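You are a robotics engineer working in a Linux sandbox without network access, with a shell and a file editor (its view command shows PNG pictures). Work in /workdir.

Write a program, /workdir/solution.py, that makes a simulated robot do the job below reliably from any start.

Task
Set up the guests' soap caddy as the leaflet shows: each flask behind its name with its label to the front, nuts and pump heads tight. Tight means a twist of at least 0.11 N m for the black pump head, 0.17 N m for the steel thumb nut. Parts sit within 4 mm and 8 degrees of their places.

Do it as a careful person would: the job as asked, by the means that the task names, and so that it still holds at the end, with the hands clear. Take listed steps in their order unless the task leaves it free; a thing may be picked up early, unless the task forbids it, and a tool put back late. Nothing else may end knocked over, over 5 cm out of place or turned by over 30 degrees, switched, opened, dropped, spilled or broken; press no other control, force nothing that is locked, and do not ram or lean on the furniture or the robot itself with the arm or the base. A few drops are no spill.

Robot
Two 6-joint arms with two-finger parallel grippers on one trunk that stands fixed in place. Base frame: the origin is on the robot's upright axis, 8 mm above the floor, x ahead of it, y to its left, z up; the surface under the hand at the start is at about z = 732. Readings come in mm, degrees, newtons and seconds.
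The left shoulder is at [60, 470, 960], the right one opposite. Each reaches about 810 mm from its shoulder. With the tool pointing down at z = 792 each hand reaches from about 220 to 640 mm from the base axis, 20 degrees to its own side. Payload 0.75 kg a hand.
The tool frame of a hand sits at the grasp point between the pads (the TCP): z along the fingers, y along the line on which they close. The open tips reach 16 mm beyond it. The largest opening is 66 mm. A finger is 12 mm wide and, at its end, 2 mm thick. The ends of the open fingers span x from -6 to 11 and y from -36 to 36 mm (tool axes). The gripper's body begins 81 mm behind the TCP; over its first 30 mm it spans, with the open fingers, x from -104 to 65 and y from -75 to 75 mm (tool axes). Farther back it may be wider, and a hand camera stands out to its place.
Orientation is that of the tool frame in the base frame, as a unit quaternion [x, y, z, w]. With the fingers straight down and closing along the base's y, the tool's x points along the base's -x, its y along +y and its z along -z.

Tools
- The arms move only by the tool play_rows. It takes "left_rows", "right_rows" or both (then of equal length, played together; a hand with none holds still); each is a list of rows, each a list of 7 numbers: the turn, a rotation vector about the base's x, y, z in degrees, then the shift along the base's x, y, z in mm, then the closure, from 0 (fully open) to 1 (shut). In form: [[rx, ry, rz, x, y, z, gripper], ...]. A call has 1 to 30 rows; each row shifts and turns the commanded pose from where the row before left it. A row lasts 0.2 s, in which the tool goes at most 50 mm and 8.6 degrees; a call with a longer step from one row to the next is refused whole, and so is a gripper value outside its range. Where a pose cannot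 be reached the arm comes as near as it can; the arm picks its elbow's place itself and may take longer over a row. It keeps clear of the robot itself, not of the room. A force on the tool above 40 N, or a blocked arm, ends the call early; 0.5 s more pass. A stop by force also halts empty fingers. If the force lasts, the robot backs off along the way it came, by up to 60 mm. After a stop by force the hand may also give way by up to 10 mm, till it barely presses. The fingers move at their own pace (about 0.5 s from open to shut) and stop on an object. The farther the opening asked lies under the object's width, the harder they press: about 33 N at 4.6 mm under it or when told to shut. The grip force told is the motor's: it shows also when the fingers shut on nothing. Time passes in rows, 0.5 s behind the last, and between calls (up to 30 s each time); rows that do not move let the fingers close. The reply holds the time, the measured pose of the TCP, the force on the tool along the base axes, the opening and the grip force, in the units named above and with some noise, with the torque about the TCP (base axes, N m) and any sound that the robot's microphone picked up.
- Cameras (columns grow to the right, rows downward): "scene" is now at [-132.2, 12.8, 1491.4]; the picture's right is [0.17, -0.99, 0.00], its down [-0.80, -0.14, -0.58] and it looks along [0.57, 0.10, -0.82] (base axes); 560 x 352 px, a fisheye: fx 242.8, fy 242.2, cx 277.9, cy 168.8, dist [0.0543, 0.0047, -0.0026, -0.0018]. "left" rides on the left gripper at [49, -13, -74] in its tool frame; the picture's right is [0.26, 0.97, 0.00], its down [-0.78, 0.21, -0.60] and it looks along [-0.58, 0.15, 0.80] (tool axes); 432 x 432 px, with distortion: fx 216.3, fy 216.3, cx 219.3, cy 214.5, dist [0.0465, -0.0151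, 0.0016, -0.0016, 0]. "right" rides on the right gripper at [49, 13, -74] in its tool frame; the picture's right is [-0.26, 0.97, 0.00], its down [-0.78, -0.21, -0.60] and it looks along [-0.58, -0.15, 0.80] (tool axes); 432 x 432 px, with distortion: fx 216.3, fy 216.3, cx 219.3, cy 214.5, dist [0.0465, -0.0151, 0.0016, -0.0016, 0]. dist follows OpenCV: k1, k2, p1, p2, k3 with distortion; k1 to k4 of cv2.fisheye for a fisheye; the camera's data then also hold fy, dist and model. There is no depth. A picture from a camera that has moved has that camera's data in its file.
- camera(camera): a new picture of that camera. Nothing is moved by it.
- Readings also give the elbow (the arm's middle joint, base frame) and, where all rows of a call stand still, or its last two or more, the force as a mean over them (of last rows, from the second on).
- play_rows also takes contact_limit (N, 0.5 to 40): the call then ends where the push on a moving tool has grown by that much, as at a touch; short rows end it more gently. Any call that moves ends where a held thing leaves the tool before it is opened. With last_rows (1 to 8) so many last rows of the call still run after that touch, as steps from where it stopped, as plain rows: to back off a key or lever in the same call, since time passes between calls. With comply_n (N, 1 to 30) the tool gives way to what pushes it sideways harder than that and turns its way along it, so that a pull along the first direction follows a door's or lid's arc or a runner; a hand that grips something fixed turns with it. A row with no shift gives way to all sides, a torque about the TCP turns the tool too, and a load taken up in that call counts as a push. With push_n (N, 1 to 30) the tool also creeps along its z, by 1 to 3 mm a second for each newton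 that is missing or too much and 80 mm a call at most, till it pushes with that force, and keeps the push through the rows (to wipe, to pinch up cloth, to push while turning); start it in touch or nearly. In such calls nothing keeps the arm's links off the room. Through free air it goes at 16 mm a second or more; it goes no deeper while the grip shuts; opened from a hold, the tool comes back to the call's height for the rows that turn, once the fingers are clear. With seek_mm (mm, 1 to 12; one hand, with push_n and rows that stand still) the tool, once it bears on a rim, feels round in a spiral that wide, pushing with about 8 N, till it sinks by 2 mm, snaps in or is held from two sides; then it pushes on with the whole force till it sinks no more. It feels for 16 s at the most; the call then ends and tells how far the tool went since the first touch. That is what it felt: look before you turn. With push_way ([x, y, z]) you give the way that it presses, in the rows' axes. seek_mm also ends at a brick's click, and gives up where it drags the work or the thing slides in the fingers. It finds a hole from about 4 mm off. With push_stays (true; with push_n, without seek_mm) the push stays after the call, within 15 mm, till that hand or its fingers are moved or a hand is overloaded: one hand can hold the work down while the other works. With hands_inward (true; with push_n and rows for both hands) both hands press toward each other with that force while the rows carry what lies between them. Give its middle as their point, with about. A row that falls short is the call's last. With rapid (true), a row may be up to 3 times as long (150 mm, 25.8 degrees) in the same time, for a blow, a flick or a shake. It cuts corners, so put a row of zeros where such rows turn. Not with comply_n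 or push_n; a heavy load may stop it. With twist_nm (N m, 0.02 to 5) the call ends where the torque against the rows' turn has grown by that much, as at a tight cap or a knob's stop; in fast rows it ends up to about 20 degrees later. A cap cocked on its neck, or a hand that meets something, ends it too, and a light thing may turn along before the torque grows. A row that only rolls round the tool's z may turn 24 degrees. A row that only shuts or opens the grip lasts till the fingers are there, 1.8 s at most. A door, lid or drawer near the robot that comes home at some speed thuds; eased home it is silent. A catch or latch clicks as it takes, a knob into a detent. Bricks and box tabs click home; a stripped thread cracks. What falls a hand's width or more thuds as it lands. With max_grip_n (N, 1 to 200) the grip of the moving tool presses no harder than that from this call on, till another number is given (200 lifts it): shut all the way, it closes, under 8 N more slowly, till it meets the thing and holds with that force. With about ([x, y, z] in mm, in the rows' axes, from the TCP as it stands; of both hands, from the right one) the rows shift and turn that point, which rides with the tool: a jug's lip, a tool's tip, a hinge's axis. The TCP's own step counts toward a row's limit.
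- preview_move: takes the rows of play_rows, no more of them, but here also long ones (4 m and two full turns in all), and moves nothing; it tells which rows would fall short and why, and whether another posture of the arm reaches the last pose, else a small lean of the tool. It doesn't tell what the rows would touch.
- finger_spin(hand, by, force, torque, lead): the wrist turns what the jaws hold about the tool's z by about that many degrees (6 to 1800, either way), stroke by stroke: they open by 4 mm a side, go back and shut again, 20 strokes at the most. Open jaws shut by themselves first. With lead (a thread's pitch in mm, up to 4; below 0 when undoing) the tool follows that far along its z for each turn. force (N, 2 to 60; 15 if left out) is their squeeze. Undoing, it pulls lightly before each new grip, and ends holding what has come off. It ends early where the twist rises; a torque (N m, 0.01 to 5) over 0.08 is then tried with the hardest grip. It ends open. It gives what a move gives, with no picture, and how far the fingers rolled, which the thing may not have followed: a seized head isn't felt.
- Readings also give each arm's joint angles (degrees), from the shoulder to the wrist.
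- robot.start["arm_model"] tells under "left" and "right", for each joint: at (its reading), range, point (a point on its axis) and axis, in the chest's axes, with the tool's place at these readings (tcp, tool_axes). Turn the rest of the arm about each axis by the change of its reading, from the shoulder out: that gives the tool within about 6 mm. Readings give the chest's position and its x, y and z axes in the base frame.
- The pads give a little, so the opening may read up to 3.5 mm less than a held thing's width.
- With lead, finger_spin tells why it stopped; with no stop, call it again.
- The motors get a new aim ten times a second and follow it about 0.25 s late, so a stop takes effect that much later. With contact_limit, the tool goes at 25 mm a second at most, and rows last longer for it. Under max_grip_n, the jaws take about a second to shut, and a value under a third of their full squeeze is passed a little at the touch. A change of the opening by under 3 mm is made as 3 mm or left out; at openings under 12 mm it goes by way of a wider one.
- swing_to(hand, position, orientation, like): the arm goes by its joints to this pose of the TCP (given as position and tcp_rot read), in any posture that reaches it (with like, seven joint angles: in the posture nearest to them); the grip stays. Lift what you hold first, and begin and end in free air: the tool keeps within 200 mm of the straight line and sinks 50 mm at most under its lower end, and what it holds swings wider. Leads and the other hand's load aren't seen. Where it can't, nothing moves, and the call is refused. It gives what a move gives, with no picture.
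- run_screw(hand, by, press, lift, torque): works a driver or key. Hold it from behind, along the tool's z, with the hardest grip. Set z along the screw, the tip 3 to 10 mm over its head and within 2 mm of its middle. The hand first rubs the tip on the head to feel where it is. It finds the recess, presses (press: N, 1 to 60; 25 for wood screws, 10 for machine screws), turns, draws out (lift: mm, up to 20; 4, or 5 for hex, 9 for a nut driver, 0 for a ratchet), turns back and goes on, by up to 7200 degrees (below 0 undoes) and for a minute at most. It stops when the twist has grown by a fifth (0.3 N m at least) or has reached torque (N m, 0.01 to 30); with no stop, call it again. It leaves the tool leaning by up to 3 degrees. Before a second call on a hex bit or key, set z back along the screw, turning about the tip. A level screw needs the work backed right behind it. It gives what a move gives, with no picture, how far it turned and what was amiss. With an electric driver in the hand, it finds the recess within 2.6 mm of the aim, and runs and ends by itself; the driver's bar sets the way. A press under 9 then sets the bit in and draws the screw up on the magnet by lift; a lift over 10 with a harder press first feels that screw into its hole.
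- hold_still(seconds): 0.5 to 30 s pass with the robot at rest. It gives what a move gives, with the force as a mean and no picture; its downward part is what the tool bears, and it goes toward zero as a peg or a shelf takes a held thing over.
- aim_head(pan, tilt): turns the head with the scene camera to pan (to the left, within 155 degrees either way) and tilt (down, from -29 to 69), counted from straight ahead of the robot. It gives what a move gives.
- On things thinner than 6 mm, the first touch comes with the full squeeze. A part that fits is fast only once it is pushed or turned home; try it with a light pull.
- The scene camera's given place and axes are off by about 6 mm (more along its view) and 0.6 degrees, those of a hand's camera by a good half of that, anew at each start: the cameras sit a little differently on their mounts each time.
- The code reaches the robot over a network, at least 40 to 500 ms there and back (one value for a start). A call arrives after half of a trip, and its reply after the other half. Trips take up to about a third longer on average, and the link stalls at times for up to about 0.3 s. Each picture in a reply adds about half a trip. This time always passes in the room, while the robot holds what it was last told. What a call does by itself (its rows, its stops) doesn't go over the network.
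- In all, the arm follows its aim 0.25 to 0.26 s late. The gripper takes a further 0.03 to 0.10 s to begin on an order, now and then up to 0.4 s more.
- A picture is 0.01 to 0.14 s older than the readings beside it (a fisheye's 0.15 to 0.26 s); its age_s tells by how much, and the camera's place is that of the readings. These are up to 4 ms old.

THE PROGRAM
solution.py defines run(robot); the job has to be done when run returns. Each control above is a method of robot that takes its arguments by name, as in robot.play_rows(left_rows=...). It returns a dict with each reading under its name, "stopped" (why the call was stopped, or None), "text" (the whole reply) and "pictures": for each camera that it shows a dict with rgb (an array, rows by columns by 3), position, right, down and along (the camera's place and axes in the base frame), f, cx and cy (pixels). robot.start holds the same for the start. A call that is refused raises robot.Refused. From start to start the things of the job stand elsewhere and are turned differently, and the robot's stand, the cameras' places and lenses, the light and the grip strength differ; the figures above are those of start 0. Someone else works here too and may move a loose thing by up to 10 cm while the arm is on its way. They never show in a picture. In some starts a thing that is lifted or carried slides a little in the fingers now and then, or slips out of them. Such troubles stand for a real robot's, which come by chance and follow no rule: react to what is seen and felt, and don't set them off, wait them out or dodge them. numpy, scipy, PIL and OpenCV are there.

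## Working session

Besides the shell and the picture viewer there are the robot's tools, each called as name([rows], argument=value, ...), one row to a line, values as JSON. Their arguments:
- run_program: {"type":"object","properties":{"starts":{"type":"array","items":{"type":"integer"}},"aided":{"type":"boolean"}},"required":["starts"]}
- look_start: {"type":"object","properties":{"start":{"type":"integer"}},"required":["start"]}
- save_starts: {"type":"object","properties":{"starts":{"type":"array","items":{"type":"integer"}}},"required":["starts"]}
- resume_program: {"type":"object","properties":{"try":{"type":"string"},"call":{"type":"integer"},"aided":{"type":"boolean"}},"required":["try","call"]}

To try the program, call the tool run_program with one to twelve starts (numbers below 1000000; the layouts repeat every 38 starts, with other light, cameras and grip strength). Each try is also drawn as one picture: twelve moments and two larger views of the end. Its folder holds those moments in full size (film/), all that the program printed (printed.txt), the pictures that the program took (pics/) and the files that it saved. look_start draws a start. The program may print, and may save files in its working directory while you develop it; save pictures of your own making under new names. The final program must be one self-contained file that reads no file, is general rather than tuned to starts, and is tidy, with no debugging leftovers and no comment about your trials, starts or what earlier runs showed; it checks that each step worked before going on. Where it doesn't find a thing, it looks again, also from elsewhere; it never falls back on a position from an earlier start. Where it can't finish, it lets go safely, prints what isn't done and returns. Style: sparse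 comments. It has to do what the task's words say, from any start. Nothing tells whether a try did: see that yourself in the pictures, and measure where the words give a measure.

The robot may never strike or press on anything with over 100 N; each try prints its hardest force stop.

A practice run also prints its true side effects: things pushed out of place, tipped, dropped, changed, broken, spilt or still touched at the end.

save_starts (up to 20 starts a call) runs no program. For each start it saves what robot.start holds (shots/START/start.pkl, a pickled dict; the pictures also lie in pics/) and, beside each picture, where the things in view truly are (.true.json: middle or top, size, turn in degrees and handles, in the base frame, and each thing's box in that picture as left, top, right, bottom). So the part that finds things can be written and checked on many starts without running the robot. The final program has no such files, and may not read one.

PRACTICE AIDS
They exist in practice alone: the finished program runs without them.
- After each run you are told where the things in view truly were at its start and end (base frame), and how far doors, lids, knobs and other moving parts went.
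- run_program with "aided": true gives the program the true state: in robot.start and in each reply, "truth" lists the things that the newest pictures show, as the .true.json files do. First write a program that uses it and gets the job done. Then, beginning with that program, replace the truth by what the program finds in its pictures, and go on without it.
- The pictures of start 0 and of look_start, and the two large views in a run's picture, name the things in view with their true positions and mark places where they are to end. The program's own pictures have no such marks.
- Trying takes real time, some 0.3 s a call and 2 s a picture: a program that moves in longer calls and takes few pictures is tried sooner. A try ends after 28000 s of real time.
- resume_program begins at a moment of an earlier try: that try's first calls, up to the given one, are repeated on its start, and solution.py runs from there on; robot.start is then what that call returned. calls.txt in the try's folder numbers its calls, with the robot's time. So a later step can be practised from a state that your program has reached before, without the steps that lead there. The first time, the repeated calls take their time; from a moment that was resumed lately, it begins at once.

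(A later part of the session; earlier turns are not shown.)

```bash
cd /workdir && ls -la . src dev runs && cat src/10_geometry.py src/20_solids.py src/25_parts.py
```

```text
.:
total 40
drwxr-xr-x  9 agent agent 4096 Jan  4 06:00 .
drwxr-xr-x 22 root  root  4096 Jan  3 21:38 ..
drwxr-xr-x  3 agent agent 4096 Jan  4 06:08 dev
drwxr-xr-x  2 agent agent 4096 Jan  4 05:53 pics
drwxr-xr-x 22 agent agent 4096 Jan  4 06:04 runs
drwxr-xr-x 42 agent agent 4096 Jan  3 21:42 shots
-rw-r--r--  1 agent agent 1616 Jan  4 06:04 solution.py
drwxr-xr-x  2 agent agent 4096 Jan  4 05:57 src
drwxr-xr-x  2 agent agent 4096 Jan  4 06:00 src_old1
drwxr-xr-x  3 agent agent 4096 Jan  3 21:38 start0

dev:
total 200
drwxr-xr-x 3 agent agent  4096 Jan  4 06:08 .
drwxr-xr-x 9 agent agent  4096 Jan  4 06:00 ..
drwxr-xr-x 2 agent agent  4096 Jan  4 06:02 __pycache__
-rw-r--r-- 1 agent agent  1937 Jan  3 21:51 ba0.py
-rw-r--r-- 1 agent agent  2287 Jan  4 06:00 core.py
-rw-r--r-- 1 agent agent  7604 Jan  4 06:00 core_old.py
-rw-r--r-- 1 agent agent   966 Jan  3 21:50 fr.py
-rw-r--r-- 1 agent agent   796 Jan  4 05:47 g_all.py
-rw-r--r-- 1 agent agent  1373 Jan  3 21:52 g_caddy.py
-rw-r--r-- 1 agent agent   759 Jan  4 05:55 g_caddy2.py
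-rw-r--r-- 1 agent agent  3786 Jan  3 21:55 g_finger.py
-rw-r--r-- 1 agent agent   734 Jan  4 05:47 g_mount.py
-rw-r--r-- 1 agent agent  1151 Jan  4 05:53 g_parts.py
-rw-r--r-- 1 agent agent  1696 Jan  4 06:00 harness.py
-rw-r--r-- 1 agent agent  1592 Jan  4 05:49 lay.py
-rw-r--r-- 1 agent agent  5300 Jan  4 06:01 lib0.py
-rw-r--r-- 1 agent agent   971 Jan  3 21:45 mont.py
-rw-r--r-- 1 agent agent  7548 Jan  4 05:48 o.txt
-rw-r--r-- 1 agent agent 71737 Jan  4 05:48 poses.pkl
-rw-r--r-- 1 agent agent  2932 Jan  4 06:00 shapes.py
-rw-r--r-- 1 agent agent   605 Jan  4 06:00 show.py
-rw-r--r-- 1 agent agent   701 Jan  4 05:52 t1.py
-rw-r--r-- 1 agent agent   403 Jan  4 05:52 t2.py
-rw-r--r-- 1 agent agent  1847 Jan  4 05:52 t3.py
-rw-r--r-- 1 agent agent  1027 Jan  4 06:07 t4.py
-rw-r--r-- 1 agent agent   604 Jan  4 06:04 t5.py
-rw-r--r-- 1 agent agent   343 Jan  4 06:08 t6.py
-rw-r--r-- 1 agent agent   576 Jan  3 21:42 tab.py
-rw-r--r-- 1 agent agent  2342 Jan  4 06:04 x_nut.py
-rw-r--r-- 1 agent agent   983 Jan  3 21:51 zoom.py

runs:
total 88
drwxr-xr-x 22 agent agent 4096 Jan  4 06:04 .
drwxr-xr-x  9 agent agent 4096 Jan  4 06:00 ..
drwxr-xr-x  3 agent agent 4096 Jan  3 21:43 003_start6
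drwxr-xr-x  4 agent agent 4096 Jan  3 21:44 004_start1
drwxr-xr-x  4 agent agent 4096 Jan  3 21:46 005_start1
drwxr-xr-x  4 agent agent 4096 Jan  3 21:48 006_start0
drwxr-xr-x  4 agent agent 4096 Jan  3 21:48 006_start18
drwxr-xr-x  4 agent agent 4096 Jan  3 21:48 006_start5
drwxr-xr-x  4 agent agent 4096 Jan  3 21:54 007_start35
drwxr-xr-x  4 agent agent 4096 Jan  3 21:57 008_start12
drwxr-xr-x  4 agent agent 4096 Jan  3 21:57 008_start13
drwxr-xr-x  4 agent agent 4096 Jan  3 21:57 008_start17
drwxr-xr-x  4 agent agent 4096 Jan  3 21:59 008_start33
drwxr-xr-x  4 agent agent 4096 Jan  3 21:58 008_start9
drwxr-xr-x  4 agent agent 4096 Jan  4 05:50 009_start34
drwxr-xr-x  4 agent agent 4096 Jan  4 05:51 010_start34
drwxr-xr-x  4 agent agent 4096 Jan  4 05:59 011_start34
drwxr-xr-x  4 agent agent 4096 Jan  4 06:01 012_start34
drwxr-xr-x  4 agent agent 4096 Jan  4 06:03 013_start34
drwxr-xr-x  4 agent agent 4096 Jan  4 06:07 014_start12
drwxr-xr-x  4 agent agent 4096 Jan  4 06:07 014_start13
drwxr-xr-x  4 agent agent 4096 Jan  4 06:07 014_start34

src:
total 52
drwxr-xr-x 2 agent agent  4096 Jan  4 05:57 .
drwxr-xr-x 9 agent agent  4096 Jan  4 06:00 ..
-rw-r--r-- 1 agent agent  3982 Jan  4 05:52 10_geometry.py
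-rw-r--r-- 1 agent agent  4574 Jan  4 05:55 20_solids.py
-rw-r--r-- 1 agent agent  3962 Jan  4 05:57 25_parts.py
-rw-r--r-- 1 agent agent 11739 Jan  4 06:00 30_pictures.py
-rw-r--r-- 1 agent agent  5952 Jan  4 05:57 40_world.py
-rw-r--r-- 1 agent agent  5806 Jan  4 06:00 50_arms.py
"""Sets up the soap caddy: drip dish, flasks, lock plate, thumb nuts, pump heads.

Solid models of the parts are fitted to the edges in the pictures. One Kalman filter holds the
places of the parts and the errors of arms and cameras, and the hands are steered by it.
Lengths are in mm, angles in degrees, poses are 4 x 4 matrices.
"""
import itertools

import cv2
import numpy as np
from scipy.spatial import ConvexHull
from scipy.spatial.transform import Rotation

HANDS = ("left", "right")
RAD = np.pi / 180
norm = np.linalg.norm


# ---------------------------------------------------------------- poses and kinematics

def vec(*numbers):
    return np.array(numbers, float)


UP = vec(0, 0, 1)
DOWNWARD = np.diag([-1.0, 1.0, -1.0, 1.0])


def unit(v):
    return v / (norm(v, axis=-1, keepdims=True) + 1e-12)


def wrap(angle, period=360):
    return (angle + period / 2) % period - period / 2


def shift(*xyz):
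    pose = np.eye(4)
    pose[:3, 3] = np.ravel(xyz)
    return pose


def turn(*rotvec):
    pose = np.eye(4)
    pose[:3, :3] = cv2.Rodrigues(np.ravel(rotvec) * RAD)[0]
    return pose


def spin(angle):
    return turn(0, 0, angle)


def inverse(pose):
    result = np.eye(4)
    result[:3, :3] = pose[:3, :3].T
    result[:3, 3] = -pose[:3, 3] @ pose[:3, :3]
    return result


def apply(pose, points):
    return np.asarray(points) @ pose[:3, :3].T + pose[:3, 3]


def rotvec_of(pose):
    return Rotation.from_matrix(pose[:3, :3]).as_rotvec(degrees=True)


def heading(v):
    return np.arctan2(v[1], v[0]) / RAD


def yaw_of(pose):
    return heading(pose[:3, 0])


def tilt_of(pose):
    return np.arccos(np.clip(pose[2, 2], -1, 1)) / RAD


def nudged(pose, step):
    """The pose turned about its own origin by step[:3] and shifted by step[3:], in outer axes."""
    result = turn(step[:3]) @ pose
    result[:3, 3] = pose[:3, 3] + step[3:]
    return result


def step_between(start, end):
    return np.r_[rotvec_of(end[:3, :3] @ start[:3, :3].T), end[:3, 3] - start[:3, 3]]


def raised(pose, height):
    return shift(0, 0, height) @ pose


def twists(origin, axes=np.eye(3)):
    """Base-frame twists of turns about the axes through the origin and of shifts along them."""
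    result = np.zeros((6, 6))
    result[:3, :3] = axes * RAD
    result[3:, :3] = np.cross(origin, axes.T).T * RAD
    result[3:, 3:] = axes
    return result


SHOULDER = {"left": vec(60, 470, 960), "right": vec(60, -470, 960)}
SIDE = {"left": 1, "right": -1}
UPPER_ARM, FOREARM, HAND_LENGTH, ELBOW_BEND = 305.9, 300.0, 199.7, 11.3


def joints_for(hand, pose):
    """The six joint angles (signs as on the right arm) for a tool pose, or the nearest to it."""
    wrist = pose[:3, 3] - pose[:3, 2] * HAND_LENGTH - SHOULDER[hand]
    span = min(max(norm(wrist), 60), UPPER_ARM + FOREARM - 0.1)
    slope = np.arctan2(norm(wrist[:2]), wrist[2]) / RAD
    upper = slope - np.arccos((UPPER_ARM ** 2 + span ** 2 - FOREARM ** 2) / (2 * UPPER_ARM * span)) / RAD
    fore = slope + np.arccos((FOREARM ** 2 + span ** 2 - UPPER_ARM ** 2) / (2 * FOREARM * span)) / RAD
    m = (spin(heading(wrist)) @ turn(0, fore, 0))[:3, :3].T @ pose[:3, :3]
    return vec(heading(wrist), upper - ELBOW_BEND, fore - upper + ELBOW_BEND,
               heading(m[:, 2]), tilt_of(m), heading((-m[2, 0], m[2, 1])))


def arm_frames(hand, q):
    """Frames of the six joints, then the tool's."""
    waist = shift(SHOULDER[hand]) @ spin(q[0])
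    upper = waist @ turn(0, q[1] + ELBOW_BEND, 0)
    elbow = upper @ shift(0, 0, UPPER_ARM) @ turn(0, q[2] - ELBOW_BEND, 0)
    fore = elbow @ shift(0, 0, FOREARM) @ spin(q[3])
    wrist = fore @ turn(0, q[4], 0)
    roll = wrist @ spin(q[5])
    return waist, upper, elbow, fore, wrist, roll, roll @ shift(0, 0, HAND_LENGTH)


def joint_twists(frames):
    axes = np.array([frame[:3, k] for frame, k in zip(frames, (2, 1, 1, 2, 1, 2))])
    points = np.array([frame[:3, 3] for frame in frames[:6]])
    return np.hstack([axes, np.cross(points, axes)]).T * RAD
# ---------------------------------------------------------------- solid models

# Brightness range against the table's, then blueness and greenness.
FINISH = {
    "table": (0.6, 1.1, 0, 0),
    "black": (0.0, 0.15, 0, 0),
    "black top": (0.16, 0.5, 0, 0),
    "steel": (0.3, 2.0, -0.2, 0),
    "silver": (0.3, 2.0, -0.2, 0),
    "post": (0.2, 0.59, 0, 0),
    "grey": (0.55, 1.6, -0.2, 0),
    "label": (0.7, 1.6, -0.3, 0),
    "teal": (0.1, 0.58, 0.5, 0.35),
    "pink": (0.3, 1.0, -0.5, -0.25),
    "orange": (0.3, 1.0, -1.0, 0),
}
FINISHES = list(FINISH)
TONES = np.array(list(FINISH.values()))


class Solid:
    """A convex body, less some convex holes that open to its outside."""

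    def __init__(self, points, finish="black", holes=(), drawn=True, top=None):
        self.points, self.holes, self.drawn = np.asarray(points, float), holes, drawn
        self.finish, self.top = FINISHES.index(finish), FINISHES.index(top or finish)
        hull = ConvexHull(self.points)
        self.planes = np.unique(hull.equations.round(5), axis=0)
        self.middle = (self.points.min(0) + self.points.max(0)) / 2
        self.radius = norm(self.points - self.middle, axis=1).max()
        face, corner = np.nonzero(hull.neighbors > np.arange(len(hull.neighbors))[:, None])
        sides = hull.equations[np.c_[face, hull.neighbors[face, corner]]]
        ends = np.c_[hull.simplices[face, (corner + 1) % 3], hull.simplices[face, (corner + 2) % 3]]
        bend = np.sum(sides[:, 0, :3] * sides[:, 1, :3], axis=1)
        real = bend < 0.9999
        self.sides, self.ends, self.sharp = sides[real], self.points[ends[real]], bend[real] < 0.6

    def edges(self, eye):
        facing = self.sides[..., :3] @ eye + self.sides[..., 3] > 0
        seen = (facing[:, 0] != facing[:, 1]) | (self.sharp & facing[:, 0])
        return np.concatenate([self.ends[seen]] + [hole.ends[hole.sharp] for hole in self.holes])

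    def passage(self, eye, rays):
        """Where rays enter and leave, and through which faces."""
        slope = rays @ self.planes[:, :3].T
        reach = -(self.planes[:, :3] @ eye + self.planes[:, 3]) / (slope + 1e-12)
        entries, exits = np.where(slope < 0, reach, 0), np.where(slope >= 0, reach, np.inf)
        return entries.max(1), exits.min(1), entries.argmax(1), exits.argmin(1)

    def hit(self, eye, rays):
        """Distance along each ray, and the surface's normal there."""
        near, far, face, _ = self.passage(eye, rays)
        normal = self.planes[face, :3]
        for hole in self.holes:
            start, end, _, wall = hole.passage(eye, rays)
            through = (start < near + 0.02) & (end > near)
            near[through], normal[through] = end[through], -hole.planes[wall[through], :3]
        return np.where(near < far - 0.02, near, np.inf), normal


def box(x, y, z):
    """Corner points; x and y are ranges or half widths."""
    return np.array(list(itertools.product(*[(-k, k) if np.isscalar(k) else k for k in (x, y, z)])), float)


def lathe(profile, x=0.0, y=0.0, sides=20):
    """Points of a body of revolution from (radius, height) pairs."""
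    angles = np.arange(sides) * 2 * np.pi / sides
    grow = 2 / (1 + np.cos(np.pi / sides))
    return np.array([(x + grow * r * np.cos(a), y + grow * r * np.sin(a), z) for r, z in profile for a in angles])


def rounded(half_x, half_y, profile):
    """Points of a rectangle that is widened by (radius, height) pairs."""
    return np.array([(sx * (half_x + r * np.cos(a)), sy * (half_y + r * np.sin(a)), z)
                     for r, z in profile for a in np.linspace(0, np.pi / 2, 4) for sx in (-1, 1) for sy in (-1, 1)])


def cast(bodies, eye, rays):
    """For rays from the eye into (solids, pose) bodies: distance, finish and number of the body hit."""
    depth, finish, owner = np.full(len(rays), np.inf), np.zeros(len(rays), int), np.full(len(rays), -1)
    for number, (solids, pose) in enumerate(bodies):
        local_eye, local_rays = apply(inverse(pose), eye), rays @ pose[:3, :3]
        for solid in solids:
            offset = solid.middle - local_eye
            close = np.nonzero((local_rays @ offset) ** 2 > offset @ offset - solid.radius ** 2)[0]
            if len(close):
                reach, normal = solid.hit(local_eye, local_rays[close])
                nearer = reach < depth[close]
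                close = close[nearer]
                depth[close], owner[close] = reach[nearer], number
                finish[close] = np.where(normal[nearer] @ pose[2, :3] > 0.8, solid.top, solid.finish)
    return depth, finish, owner
# ---------------------------------------------------------------- the parts
# In each part's own frame x runs along its length, -y is its front and z is up.

COLOURS = ("teal", "pink", "orange")
FLASKS = tuple(colour + " flask" for colour in COLOURS)
NUTS = ("first nut", "second nut")
PUMPS = ("first pump", "second pump", "third pump")
SLOTS, POSTS, ROW = (-62, 0, 62), (-112, 112), 25.25
FLOOR, POCKET_TOP, POST_TOP, STUD_TOP = 6, 42.5, 128, 146
FLASK_TOP, PLATE_TOP, NUT_TOP, REST_TOP, STAND_TOP = 142, 6, 15.5, 14, 114


def caddy_solids():
    def walls(outer, inner, height):
        return Solid(box(*outer, (1, height)), holes=[Solid(box(*inner, (1, height)))], top="black top")

    solids = [Solid(box(126, 55, (0, FLOOR))), walls((89.5, (-54, -8)), (86.5, (-51, -11.3)), 13.5)]
    for x, colour in zip(SLOTS, COLOURS):
        solids.append(walls(*[((x - k, x + k), (ROW - k, ROW + k)) for k in (26.6, 24.6)], POCKET_TOP))
        solids.append(Solid(box((x - 23.5, x + 23.5), (ROW - 26.8, ROW - 26.6), (34, 41.5)), colour, drawn=False))
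    for x in POSTS:
        solids.append(Solid(lathe([(6.1, 1), (6.1, POST_TOP - 0.7)], x, ROW), "post", top="silver"))
        solids.append(Solid(lathe([(2.6, POST_TOP - 3), (2.6, STUD_TOP - 1)], x, ROW, 12), "post", top="silver"))
    return solids


def flask_solids(colour):
    body = np.r_[rounded(16, 16, [(4.5, 0), (6.5, 3), (6.5, 111), (5.2, 115)]), rounded(8, 8, [(5, 121.5)])]
    return [Solid(body, colour),
            Solid(lathe([(11.9, 119), (11.9, FLASK_TOP - 0.3)]), colour),
            Solid(lathe([(9, FLASK_TOP - 3), (9, FLASK_TOP - 0.1)])),
            Solid(box(17.6, (-22.7, -20), (44, 100)), "label")]


def pump_solids():
    ring = lathe([(2.8, 0)], sides=8)[:, [0, 2, 1]]
    knee = ring + [0, -23.3, 42.3]
    return [Solid(lathe([(15.9, 0), (15.9, 14.2), (5, 24)])),
            Solid(lathe([(3.6, 22), (3.6, 39)], sides=10)),
            Solid(lathe([(10.4, 37.3), (10.4, 46.2), (8.9, 47.7)])),
            Solid(np.r_[ring + [0, -5, 42.8], knee]),
            Solid(np.r_[knee, apply(turn(45, 0, 0), 0.85 * ring) + [0, -28.2, 38.6]]),
            Solid(lathe([(2.1, -98), (2.1, 0)], sides=8), "grey")]


def finger_solids():
    """The finger on the tool's +y side when the jaws are shut."""
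    knuckle = box((-22.2, 20.3), (6, 24.8), (-39.8,))
    bulge = [(16.8 + 10.3 * np.cos(a), y, -49 + 10.3 * np.sin(a))
             for a in np.linspace(-np.pi / 2, np.pi / 4, 6) for y in (7.8, 26.2)]
    return [Solid(np.r_[box((-1, 8.6), (0.4, 0.6), (16.3,)), knuckle]),
            Solid(np.r_[knuckle, box((-27.8,), (7.8, 26.3), (-56.6,)), bulge], drawn=False),
            Solid(box((-17.9, 18.8), (7.8, 26.3), (-71.7, -56.6)), drawn=False)]


SHAPES = {
    "caddy": caddy_solids(),
    "dish": [Solid(rounded(80, 13, [(5, 0), (5, 13.5)]), "table", top="steel")],
    "plate": [Solid(box(124, 21.1, (0, PLATE_TOP)), "table", top="silver", holes=[
        Solid(lathe([(r, 0), (r, PLATE_TOP)], x)) for r, places in ((13.5, SLOTS), (3.7, POSTS)) for x in places])],
    "rest": [Solid(box(95, 26, (0, REST_TOP - 0.5)), "table")],
    "stand": [Solid(box(95, 40, (0, 5)), "grey"), Solid(box(89, 15.3, (106, STAND_TOP)), "grey"),
              Solid(box((-89, -84), 15, (1, 108)), "grey"), Solid(box((84, 89), 15, (1, 108)), "grey")],
    **{flask: flask_solids(colour) for flask, colour in zip(FLASKS, COLOURS)},
    **dict.fromkeys(NUTS, [Solid(lathe([(11.4, 0), (11.4, NUT_TOP)]), "table", top="steel")]),
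    **dict.fromkeys(PUMPS, pump_solids()),
}
FINGERS = {side: [Solid(s.points * [1, side, 1], drawn=s.drawn) for s in finger_solids()] for side in (-1, 1)}
CAMERA_MOUNT = {"left": shift(48.3, -12.55, -74.45) @ turn(-31.2, -23.98, 72.4),
                "right": shift(49.5, 13.3, -73.35) @ turn(-25.72, -33.3, 100.8)}
FULL_OPENING = 66


def finger_bodies(tool, opening):
    return [(solids, tool @ shift(0, side * opening / 2, 0)) for side, solids in FINGERS.items()]
```

```bash
cd /workdir && cat src/30_pictures.py src/40_world.py src/50_arms.py
```

```text
# ---------------------------------------------------------------- pictures and their edges

def sample(image, pixels):
    flat = np.asarray(pixels, np.float32).reshape(-1, 2)
    padded = np.resize(flat, (len(flat) // 1024 + 1, 1024, 2))
    values = cv2.remap(image, padded, None, cv2.INTER_LINEAR, borderMode=cv2.BORDER_CONSTANT)
    return values.reshape((-1,) + image.shape[2:])[:len(flat)].reshape(np.shape(pixels)[:-1] + image.shape[2:])


class Picture:
    def __init__(self, camera, data, white=None):
        self.camera, self.rgb = camera, np.asarray(data["rgb"])[..., :3].astype(np.float32)
        self.given_pose = shift(data["position"])
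        axes = np.array([data["right"], data["down"], data["along"]]).T
        self.given_pose[:3, :3] = Rotation.from_matrix(axes).as_matrix()
        self.pose = self.given_pose
        self.focal, self.centre = vec(data["f"], data.get("fy", data["f"])), vec(data["cx"], data["cy"])
        self.fisheye, self.lens = data.get("model") == "fisheye", np.array(data.get("dist", np.zeros(5)), float)
        self.white = self.table_colour() if white is None else white
        red, green, blue = np.moveaxis(self.rgb / self.white.astype(np.float32), 2, 0)
        light = (red + green + blue) / 3
        hues = cv2.GaussianBlur(np.dstack([blue - red, green - (red + blue) / 2, light + 0.3]), (0, 0), 0.9)
        self.tone = np.dstack([cv2.GaussianBlur(light, (0, 0), 0.6), hues[..., :2] / hues[..., 2:]])
        self.slopes = [cv2.Scharr(self.tone, cv2.CV_32F, *order) / 32 for order in ((1, 0), (0, 1))]
        self.grain = 0.004 + 2 * float(np.median(np.abs(self.slopes[0][..., 0])))
        self.free = np.zeros(self.rgb.shape[:2], np.float32)
        self.free[3:-3, 3:-3] = 1

    def table_colour(self):
        """The table is the bluest of the large, light and even areas."""
        small = cv2.resize(self.rgb, None, fx=0.25, fy=0.25, interpolation=cv2.INTER_AREA)
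        light = small.mean(2)
        even = cv2.morphologyEx(light, cv2.MORPH_GRADIENT, np.ones((3, 3))) < 0.15 * light
        colours = small[even & (light > 45) & (small[..., 0] > 0.5 * small[..., 1]) & (small.max(2) < 252)]
        if len(colours) < 20:
            return vec(130, 145, 155)
        blueness = colours[:, 2] / colours[:, 0]
        return np.median(colours[blueness >= 0.92 * np.percentile(blueness, 95)], axis=0)

    def to_pixels(self, local):
        if self.fisheye:
            off = norm(local[..., :2], axis=-1) + 1e-9
            angle = np.arctan2(off, local[..., 2])
            bent = local[..., :2] * (angle * np.polyval(np.r_[self.lens[::-1], 1], angle ** 2) / off)[..., None]
        else:
            flat = np.clip(local[..., :2] / np.maximum(local[..., 2:], 1.0), -1.35, 1.35)
            x, y = flat[..., 0], flat[..., 1]
            k1, k2, p1, p2, k3 = self.lens
            r2 = x * x + y * y
            gain = 1 + r2 * (k1 + r2 * (k2 + r2 * k3)) + 2 * (p1 * y + p2 * x)
            bent = np.stack([x * gain + p2 * r2, y * gain + p1 * r2], axis=-1)
        return bent * self.focal + self.centre

    def project(self, points):
        return self.to_pixels(apply(inverse(self.pose), points))

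    def rays(self, pixels):
        flat = ((np.asarray(pixels, float) - self.centre) / self.focal).reshape(-1, 1, 2)
        undo = cv2.fisheye.undistortPoints if self.fisheye else cv2.undistortPoints
        flat = undo(flat, np.eye(3), self.lens).reshape(-1, 2)
        return unit(np.c_[flat, np.ones(len(flat))]) @ self.pose[:3, :3].T

    def shows(self, points):
        ahead = unit(points - self.pose[:3, 3]) @ self.pose[:3, 2] > 0.4
        return ahead & (sample(self.free, self.project(points)) > 0.99)

    def cover(self, bodies, rim):
        hidden = np.zeros(self.free.shape, np.uint8)
        for solids, pose in bodies:
            for solid in solids:
                local = apply(inverse(self.pose) @ pose, solid.points)
                pixels = local[:, :2] / np.maximum(local[:, 2:], 1) * self.focal * 1.015 + self.centre
                cv2.fillConvexPoly(hidden, cv2.convexHull(pixels.round().astype(np.int32)), 1)
        self.free *= 1 - cv2.dilate(hidden, np.ones((2 * rim + 1,) * 2))


class Outline:
    """Points on the edges that the first of the bodies should show in a picture."""

    def __init__(self, picture, bodies, count=1):
        eye, pixel = picture.pose[:3, 3], 1 / picture.focal[0]
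        ends = np.concatenate([apply(pose, solid.edges(apply(inverse(pose), eye)))
                               for solids, pose in bodies[:count] for solid in solids if solid.drawn])
        lengths = norm(unit(ends[:, 0] - eye) - unit(ends[:, 1] - eye), axis=1) / pixel
        self.spacing = np.clip(lengths.sum() / 700, 1.5, 5)
        marks = np.arange(self.spacing / 2, lengths.sum() - 1e-6, self.spacing)
        edge = np.searchsorted(np.cumsum(lengths), marks)
        ways = ends[edge, 0] - ends[edge, 1]
        points = ends[edge, 1] + ways * ((np.cumsum(lengths)[edge] - marks) / lengths[edge])[:, None]
        keep = picture.shows(points)
        points, ways = points[keep], ways[keep]
        rays = unit(points - eye)
        across = unit(np.cross(rays, ways))
        probes = np.concatenate([unit(rays + k * pixel * across) for k in (0, -1, 1)])
        depth, finish, _ = (k.reshape(3, -1) for k in cast(bodies, eye, probes))
        keep = (depth[0] > norm(points - eye, axis=1) - 1.5) & (finish[1] != finish[2])
        before, after = TONES[finish[1, keep]], TONES[finish[2, keep]]
        brighter = (after[:, 0] > before[:, 1]) * 1.0 - (before[:, 0] > after[:, 1])
        self.contrast = np.c_[brighter, 1.5 * unit(after[:, 2:] - before[:, 2:])].astype(np.float32)
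        self.shiny = np.isin(finish[1:, keep], [FINISHES.index("silver"), FINISHES.index("post")]).any(0)
        self.picture, self.points = picture, points[keep]
        self.pixels = picture.project(self.points)
        self.motion = np.stack([picture.project(self.points + 0.01 * k) - self.pixels for k in np.eye(3)], axis=2) * 100
        along = unit(np.einsum("nij,nj->ni", self.motion, ways[keep]))
        self.normals = np.c_[-along[:, 1], along[:, 0]].astype(np.float32)
        pull = np.einsum("ni,nij->nj", self.normals, self.motion)
        self.by_twist = np.c_[np.cross(self.points, pull), pull]

    def response(self, offsets, chosen=slice(None)):
        """How well the picture shows each point's edge at its pixel + offsets[..., point, :]."""
        dx, dy = (sample(slope, self.pixels[chosen] + offsets) for slope in self.picture.slopes)
        nx, ny, contrast = self.normals[chosen, :1], self.normals[chosen, 1:], self.contrast[chosen]
        across, along = dx * nx + dy * ny, dy * nx - dx * ny
        strength, askew = (np.einsum("...nc,nc->...n", k, contrast) for k in (across, along))
        strength = np.maximum(strength, 0)
        either_way = np.clip(np.abs(across[..., 0]) - np.abs(along[..., 0]), 0, 1.5 * strength + self.shiny[chosen])
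        return strength + either_way * (contrast[:, 0] == 0), np.abs(askew)

    def candidates(self, reach):
        """Offsets along the normals of up to four edges near each point, and their credibility."""
        steps = np.arange(-reach - 0.5, reach + 0.6, 0.5)
        strength, askew = (k.T for k in self.response(steps[:, None, None] * self.normals))
        left, middle, right = strength[:, :-2], strength[:, 1:-1], strength[:, 2:]
        clear = np.maximum(middle - askew[:, 1:-1] - self.picture.grain, 0) * ((middle >= left) & (middle > right))
        offsets = steps[1:-1] + np.clip(0.25 * (right - left) / np.maximum(2 * middle - left - right, 1e-9), -0.3, 0.3)
        credit = clear / (clear + self.picture.grain + 0.15 * clear.max(1, keepdims=True))
        best = np.argsort(-credit, axis=1)[:, :4]
        return np.take_along_axis(offsets, best, 1), np.take_along_axis(credit, best, 1)

    def search(self, spread):
        """The best match among the twists spread @ z, where z is standard normal."""
        chosen, rng = slice(None, None, len(self.points) // 130 + 1), np.random.default_rng(0)
        levers = np.cross(np.eye(3), self.points[chosen, None]).transpose(0, 2, 1)
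        moves = np.concatenate([self.motion[chosen] @ levers, self.motion[chosen]], axis=2) @ spread
        _, sizes, ways = np.linalg.svd(moves.reshape(-1, 6) / np.sqrt(len(moves)), full_matrices=False)
        if sizes[0] < 1.3:
            return np.zeros(6)
        ways, sizes = ways[sizes > 0.6], sizes[sizes > 0.6]
        cell = 1.5 if sizes[0] > 8 else 1.0
        half = int(min(3 * sizes[0] + 3, 60) / cell)
        grid = np.stack(np.mgrid[-half:half + 1, -half:half + 1], axis=-1) * cell
        strength, askew = self.response(grid[:, :, None], chosen)
        clear = np.maximum(strength - 1.5 * askew - self.picture.grain, 0)
        table = (clear / (clear + 0.03)).astype(np.float32)
        moves = (moves @ ways.T / cell).astype(np.float32)
        tries = np.r_[np.zeros((1, len(sizes))), rng.normal(size=(int(min(60 * sizes[0] ** 2, 6000)), len(sizes))) * 1.2]
        for slack, kept in ((3, 60), (1, 30), (0, 15), (0, 1)):
            slack = min(slack, int(sizes[0] / 3))
            loose = cv2.dilate(table, np.ones((2 * slack + 1,) * 2)).reshape(table.shape)
            i, j = (np.clip(np.rint(tries @ moves[:, k].T).astype(int) + half, 0, 2 * half) for k in (0, 1))
            score = loose[i, j, np.arange(len(moves))].mean(1) - 0.004 * np.sum(tries ** 2, axis=1)
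            best = tries[np.argsort(-score)[:kept]]
            jitter = np.minimum((slack + 0.7) * cell / sizes, 1) / np.sqrt(len(sizes)) * 1.3
            tries = np.r_[best, np.repeat(best, 30, axis=0) + rng.normal(size=(30 * len(best), len(sizes))) * jitter]
        return best[0] @ ways


class Match:
    """Fits the first bodies to a picture's edges by a move of the frame, whose covariance is doubt."""

    def __init__(self, picture, bodies, frame, doubt, count=1):
        self.score, self.length, self.pose, self.surprise = 0.0, 0.0, frame, 0.0
        root, axes = np.linalg.cholesky(doubt + 1e-6 * np.eye(6)), twists(frame[:3, 3], frame[:3, :3])
        outline = Outline(picture, bodies, count)
        if len(outline.points) < 8:
            return
        z = outline.search(axes @ root)
        for reach, widths in ((4, (1.8, 1.5, 1.2, 1.0)), (2, (0.9, 0.8, 0.7, 0.7))):
            moved = frame @ nudged(np.eye(4), root @ z) @ inverse(frame)
            outline = Outline(picture, [(s, moved @ pose) for s, pose in bodies[:count]] + bodies[count:], count)
            if len(outline.points) < 8:
                return
            offsets, credit = outline.candidates(reach)
            slopes = outline.by_twist @ twists((moved @ frame)[:3, 3], frame[:3, :3])
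            offsets = offsets + (slopes @ root @ z)[:, None]
            for width in widths:
                shares = credit * np.exp(-0.5 * ((offsets - (slopes @ root @ z)[:, None]) / width) ** 2)
                total = shares.sum(1)
                self.agreement = total / (total + 0.15)
                # Neighbouring points err alike, so a whole outline counts as a few dozen measurements.
                weights = self.agreement / (0.6 * width) ** 2 * min(outline.spacing / 8, 30 / len(total))
                self.information = slopes.T @ (slopes * weights[:, None])
                self.evidence = slopes.T @ (weights * (shares * offsets).sum(1) / (total + 1e-9))
                z = np.linalg.solve(np.eye(6) + root.T @ self.information @ root, root.T @ self.evidence)
        self.outline, self.pose, self.surprise = outline, frame @ nudged(np.eye(4), root @ z), norm(z)
        self.score, self.length = self.agreement.mean(), len(outline.points) * outline.spacing
# ---------------------------------------------------------------- where everything is

FREE = 1e3
ARM_DOUBT = vec(1, 0.8, 0.8, 3, 1.3, 1.5, 0.5, 0.5, 0.5, 4, 4, 4)
HAND_DOUBT = vec(0.25, 0.25, 0.2, 0.8, 0.8, 0.8)


class World:
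    """A Kalman filter over a tree of frames. Each frame has six errors: turns and shifts in its own axes."""

    def __init__(self):
        names = ["table", "scene camera", *SHAPES]
        names += [hand + piece for hand in HANDS for piece in (" joints", " shoulder", "", " camera")]
        self.slot = {name: slice(6 * k, 6 * k + 6) for k, name in enumerate(names)}
        self.covariance = np.zeros((6 * len(names),) * 2)
        self.local, self.parent = {}, {}
        self.offsets = {hand: np.zeros(6) for hand in HANDS}
        self.reading, self.bent = {}, {}
        self.place("table", shift(0, 0, 735), (0.03, 0.03, 0.01, 0.01, 0.01, 12))
        for hand in HANDS:
            self.place(hand + " shoulder", shift(SHOULDER[hand]), ARM_DOUBT[6:])
            self.place(hand + " joints", np.eye(4), ARM_DOUBT[:6], hand + " shoulder")
            self.place(hand, np.eye(4), HAND_DOUBT, hand + " joints")
            self.place(hand + " camera", CAMERA_MOUNT[hand], (0.4, 0.4, 0.4, 2.5, 2.5, 4.5), hand)

    def place(self, name, local, doubt, parent=None):
        slot = self.slot[name]
        self.local[name], self.parent[name] = local, parent
        self.covariance[slot], self.covariance[:, slot] = 0, 0
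        self.covariance[slot, slot] = np.diag(np.square(doubt))

    def forget(self, name):
        for child in self.children(name):
            self.attach(child, "table")
        self.local.pop(name, None)
        self.parent.pop(name, None)

    def things(self):
        return [name for name in SHAPES if name in self.local]

    def children(self, name):
        return [thing for thing in self.things() if self.parent[thing] == name]

    def pose(self, name, seen_from=None):
        pose = self.pose(self.parent[name]) @ self.local[name] if name else np.eye(4)
        return inverse(self.pose(seen_from)) @ pose if seen_from else pose

    def gain(self, name):
        """The frame's twist for each error."""
        if name is None:
            return np.zeros((6, len(self.covariance)))
        gain, pose = self.gain(self.parent[name]), self.pose(name)
        gain[:, self.slot[name]] = self.bent[name] if name in self.bent else twists(pose[:3, 3], pose[:3, :3])
        return gain

    def relative_gain(self, name, other, frame):
        return np.linalg.solve(twists(frame[:3, 3], frame[:3, :3]), self.gain(name) - self.gain(other))

    def doubt(self, name, other, frame):
        gain = self.relative_gain(name, other, frame)
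        return gain @ self.covariance @ gain.T

    def attach(self, name, parent):
        change = np.eye(len(self.covariance))
        change[self.slot[name]] = self.relative_gain(name, parent, self.pose(name))
        self.covariance = change @ self.covariance @ change.T
        self.local[name], self.parent[name] = self.pose(name, parent), parent

    def loosen(self, name, doubt, frame=None):
        """Allows for an unseen move of the thing, measured in the given frame."""
        own = self.pose(name)
        frame = own if frame is None else frame
        spread = np.linalg.solve(twists(own[:3, 3], own[:3, :3]), twists(frame[:3, 3], frame[:3, :3])) * doubt
        self.covariance[self.slot[name], self.slot[name]] += spread @ spread.T

    def correct(self, gain, information, evidence):
        """Takes in a measurement of gain @ errors, in information form."""
        cross = self.covariance @ gain.T
        weight = cross @ np.linalg.inv(np.eye(len(gain)) + information @ gain @ cross)
        self.covariance -= weight @ information @ cross.T
        self.covariance = (self.covariance + self.covariance.T) / 2
        errors = weight @ evidence
        for name in self.local:
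            step = errors[self.slot[name]]
            self.local[name] = self.local[name] @ shift(step[3:]) @ turn(step[:3])
        for hand in HANDS:
            self.offsets[hand] += errors[self.slot[hand + " joints"]]
            self.read(hand, self.reading[hand])

    def pin(self, name, other, local, doubt):
        """Takes in that the thing has this pose in the other's frame, with these doubts along the pose's axes."""
        step = step_between(inverse(local) @ self.pose(name, other), np.eye(4))
        frame = self.pose(other) @ local @ shift(-step[3:])
        information = np.diag(1 / np.square(doubt))
        self.correct(self.relative_gain(name, other, frame), information, information @ step)

    def bend(self, hand, reading):
        joints = joints_for(hand, reading)
        frames = arm_frames(hand, joints + self.offsets[hand])
        return shift(-SHOULDER[hand]) @ frames[-1] @ inverse(arm_frames(hand, joints)[-1]) @ reading, frames

    def read(self, hand, reading):
        """Takes in a new reading; the part of the hand's error that no offset explains changes with the way gone."""
        way = step_between(self.reading.get(hand, reading), reading)
        kept, slot = np.exp(-norm(way[:3]) / 90 - norm(way[3:]) / 300), self.slot[hand]
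        self.covariance[slot] *= kept
        self.covariance[:, slot] *= kept
        self.covariance[slot, slot] += np.diag(HAND_DOUBT ** 2) * (1 - kept ** 2)
        self.local[hand] = nudged(np.eye(4), kept * step_between(np.eye(4), self.local[hand]))
        self.local[hand + " joints"], frames = self.bend(hand, reading)
        self.reading[hand], self.bent[hand + " joints"] = reading, joint_twists(frames)

    def reading_for(self, hand, tool):
        """What the arm reads when its tool truly has this pose."""
        reading = tool
        for _ in range(3):
            true = self.local[hand + " shoulder"] @ self.bend(hand, reading)[0] @ self.local[hand]
            reading = nudged(reading, step_between(true, tool))
        return reading
# ---------------------------------------------------------------- moving an arm

# A joint stands still until its command leads it by more than its friction allows.
LEAD_MIDDLE, LEAD_PLAY = vec(0, -0.3, -0.5, 0, 0, 0), vec(0.15, 1.2, 0.7, 0.1, 0.35, 0.05)


def blend(start, end, share):
    return nudged(start, share * step_between(start, end))


class Arm:
    def __init__(self, rig, hand):
        self.rig, self.world, self.hand = rig, rig.world, hand
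        self.lead, self.closure = LEAD_MIDDLE.copy(), 0.0

    @property
    def tool(self):
        return self.world.pose(self.hand)

    @property
    def opening(self):
        return self.rig.readings[self.hand + "_grip_width"]

    @property
    def joints(self):
        return joints_for(self.hand, self.world.reading[self.hand])

    def play(self, steps, **options):
        rows = [[*map(float, step), self.closure] for step in steps]
        for first in range(0, len(rows), 30):
            reply = self.rig.call("play_rows", **{self.hand + "_rows": rows[first:first + 30]}, **options)
            if reply["stopped"]:
                return reply["stopped"]
        return None

    def open_to(self, opening, **options):
        self.closure = float(np.clip(1 - opening / FULL_OPENING, 0, 1))
        self.play(np.zeros((3, 6)), **options)

    def follow(self, path, pace=30.0, care=1.0, **options):
        """Moves the tool through true poses, leading each joint by its friction. Tells why it stopped early."""
        joints, lead, steps = self.joints, self.lead, []
        command = arm_frames(self.hand, joints + lead)[-1]
        for pose in path:
            change = wrap(joints_for(self.hand, self.world.reading_for(self.hand, pose)) - joints)
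            wanted = LEAD_MIDDLE + np.sign(change) * LEAD_PLAY
            lead = lead + (wanted - lead) * care * np.minimum(np.abs(change) / 0.04, 1)
            joints = joints + change
            previous, command = command, arm_frames(self.hand, joints + lead)[-1]
            step = step_between(previous, command)
            count = int(max(norm(step[3:]) / pace, norm(step[:3]) / min(8, pace / 2))) + 1
            steps += [step / count] * count
        stopped = self.play(steps + [np.zeros(6)] * 2, **options)
        self.lead = np.clip(wrap(joints + lead - self.joints), LEAD_MIDDLE - LEAD_PLAY, LEAD_MIDDLE + LEAD_PLAY)
        return stopped

    def settle(self, goal, point=(0, 0, 0), within=0.7, tries=6, **options):
        """Brings a point of the tool's frame over its place at the goal."""
        for _ in range(tries):
            miss = apply(goal, point) - apply(self.tool, point)
            turned = norm(step_between(self.tool, goal)[:3])
            if norm(miss[:2]) < within and abs(miss[2]) < 3 * within and turned < within:
                return True
            self.follow([goal], care=0.8, **options)
        return False


class Rig:
    """The robot, its latest readings and what is known of the world."""

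    def __init__(self, robot):
        self.robot, self.world, self.readings, self.white = robot, World(), {}, {}
        self.note(robot.start)
        self.arms = {hand: Arm(self, hand) for hand in HANDS}

    def note(self, reply):
        if "left_position" in reply:
            self.readings = reply
            for hand in HANDS:
                turned = Rotation.from_quat(reply[hand + "_tcp_rot"]).as_rotvec(degrees=True)
                self.world.read(hand, shift(reply[hand + "_position"]) @ turn(turned))
        return reply

    def call(self, control, **arguments):
        return self.note(getattr(self.robot, control)(**arguments))

    def bodies(self, first=None):
        names = sorted(self.world.things(), key=lambda name: name != first)
        return [(SHAPES[name], self.world.pose(name)) for name in names]

    def picture(self, camera):
        world, name = self.world, camera + " camera"
        picture = Picture(camera, self.call("camera", camera=camera)["pictures"][camera], self.white.get(camera))
        if camera in HANDS:
            world.read(camera, picture.pose @ inverse(CAMERA_MOUNT[camera]))
            picture.pose = world.pose(name)
            picture.cover(finger_bodies(world.pose(camera), self.arms[camera].opening), 3)
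        else:
            world.place(name, picture.pose, (0.6, 0.6, 0.6, 5, 5, 8))
        return picture

    def gauge_camera(self, hand):
        """Finds a hand camera's place on its mount from the fingers in its picture."""
        world, name = self.world, hand + " camera"
        picture = Picture(hand, self.call("camera", camera=hand)["pictures"][hand])
        picture.pose, tool = world.pose(name), world.pose(hand)
        match = Match(picture, finger_bodies(tool, self.arms[hand].opening), tool, world.doubt(hand, name, tool), 2)
        if match.score > 0.3:
            world.correct(world.relative_gain(hand, name, tool), match.information, match.evidence)
        return match.score > 0.3

    def match(self, picture, name):
        camera, pose = picture.camera + " camera", self.world.pose(name)
        picture.pose = self.world.pose(camera)
        return Match(picture, self.bodies(name), pose, self.world.doubt(name, camera, pose))

    def accept(self, picture, name, match):
        camera = picture.camera + " camera"
        gain = self.world.relative_gain(name, camera, self.world.pose(name))
        self.world.correct(gain, match.information, match.evidence)
        picture.pose = self.world.pose(camera)

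    def look(self, camera, names):
        picture, matches = self.picture(camera), {}
        for name in names:
            matches[name] = match = self.match(picture, name)
            if match.score > 0.35 and match.length > 20:
                self.accept(picture, name, match)
        return picture, matches
```

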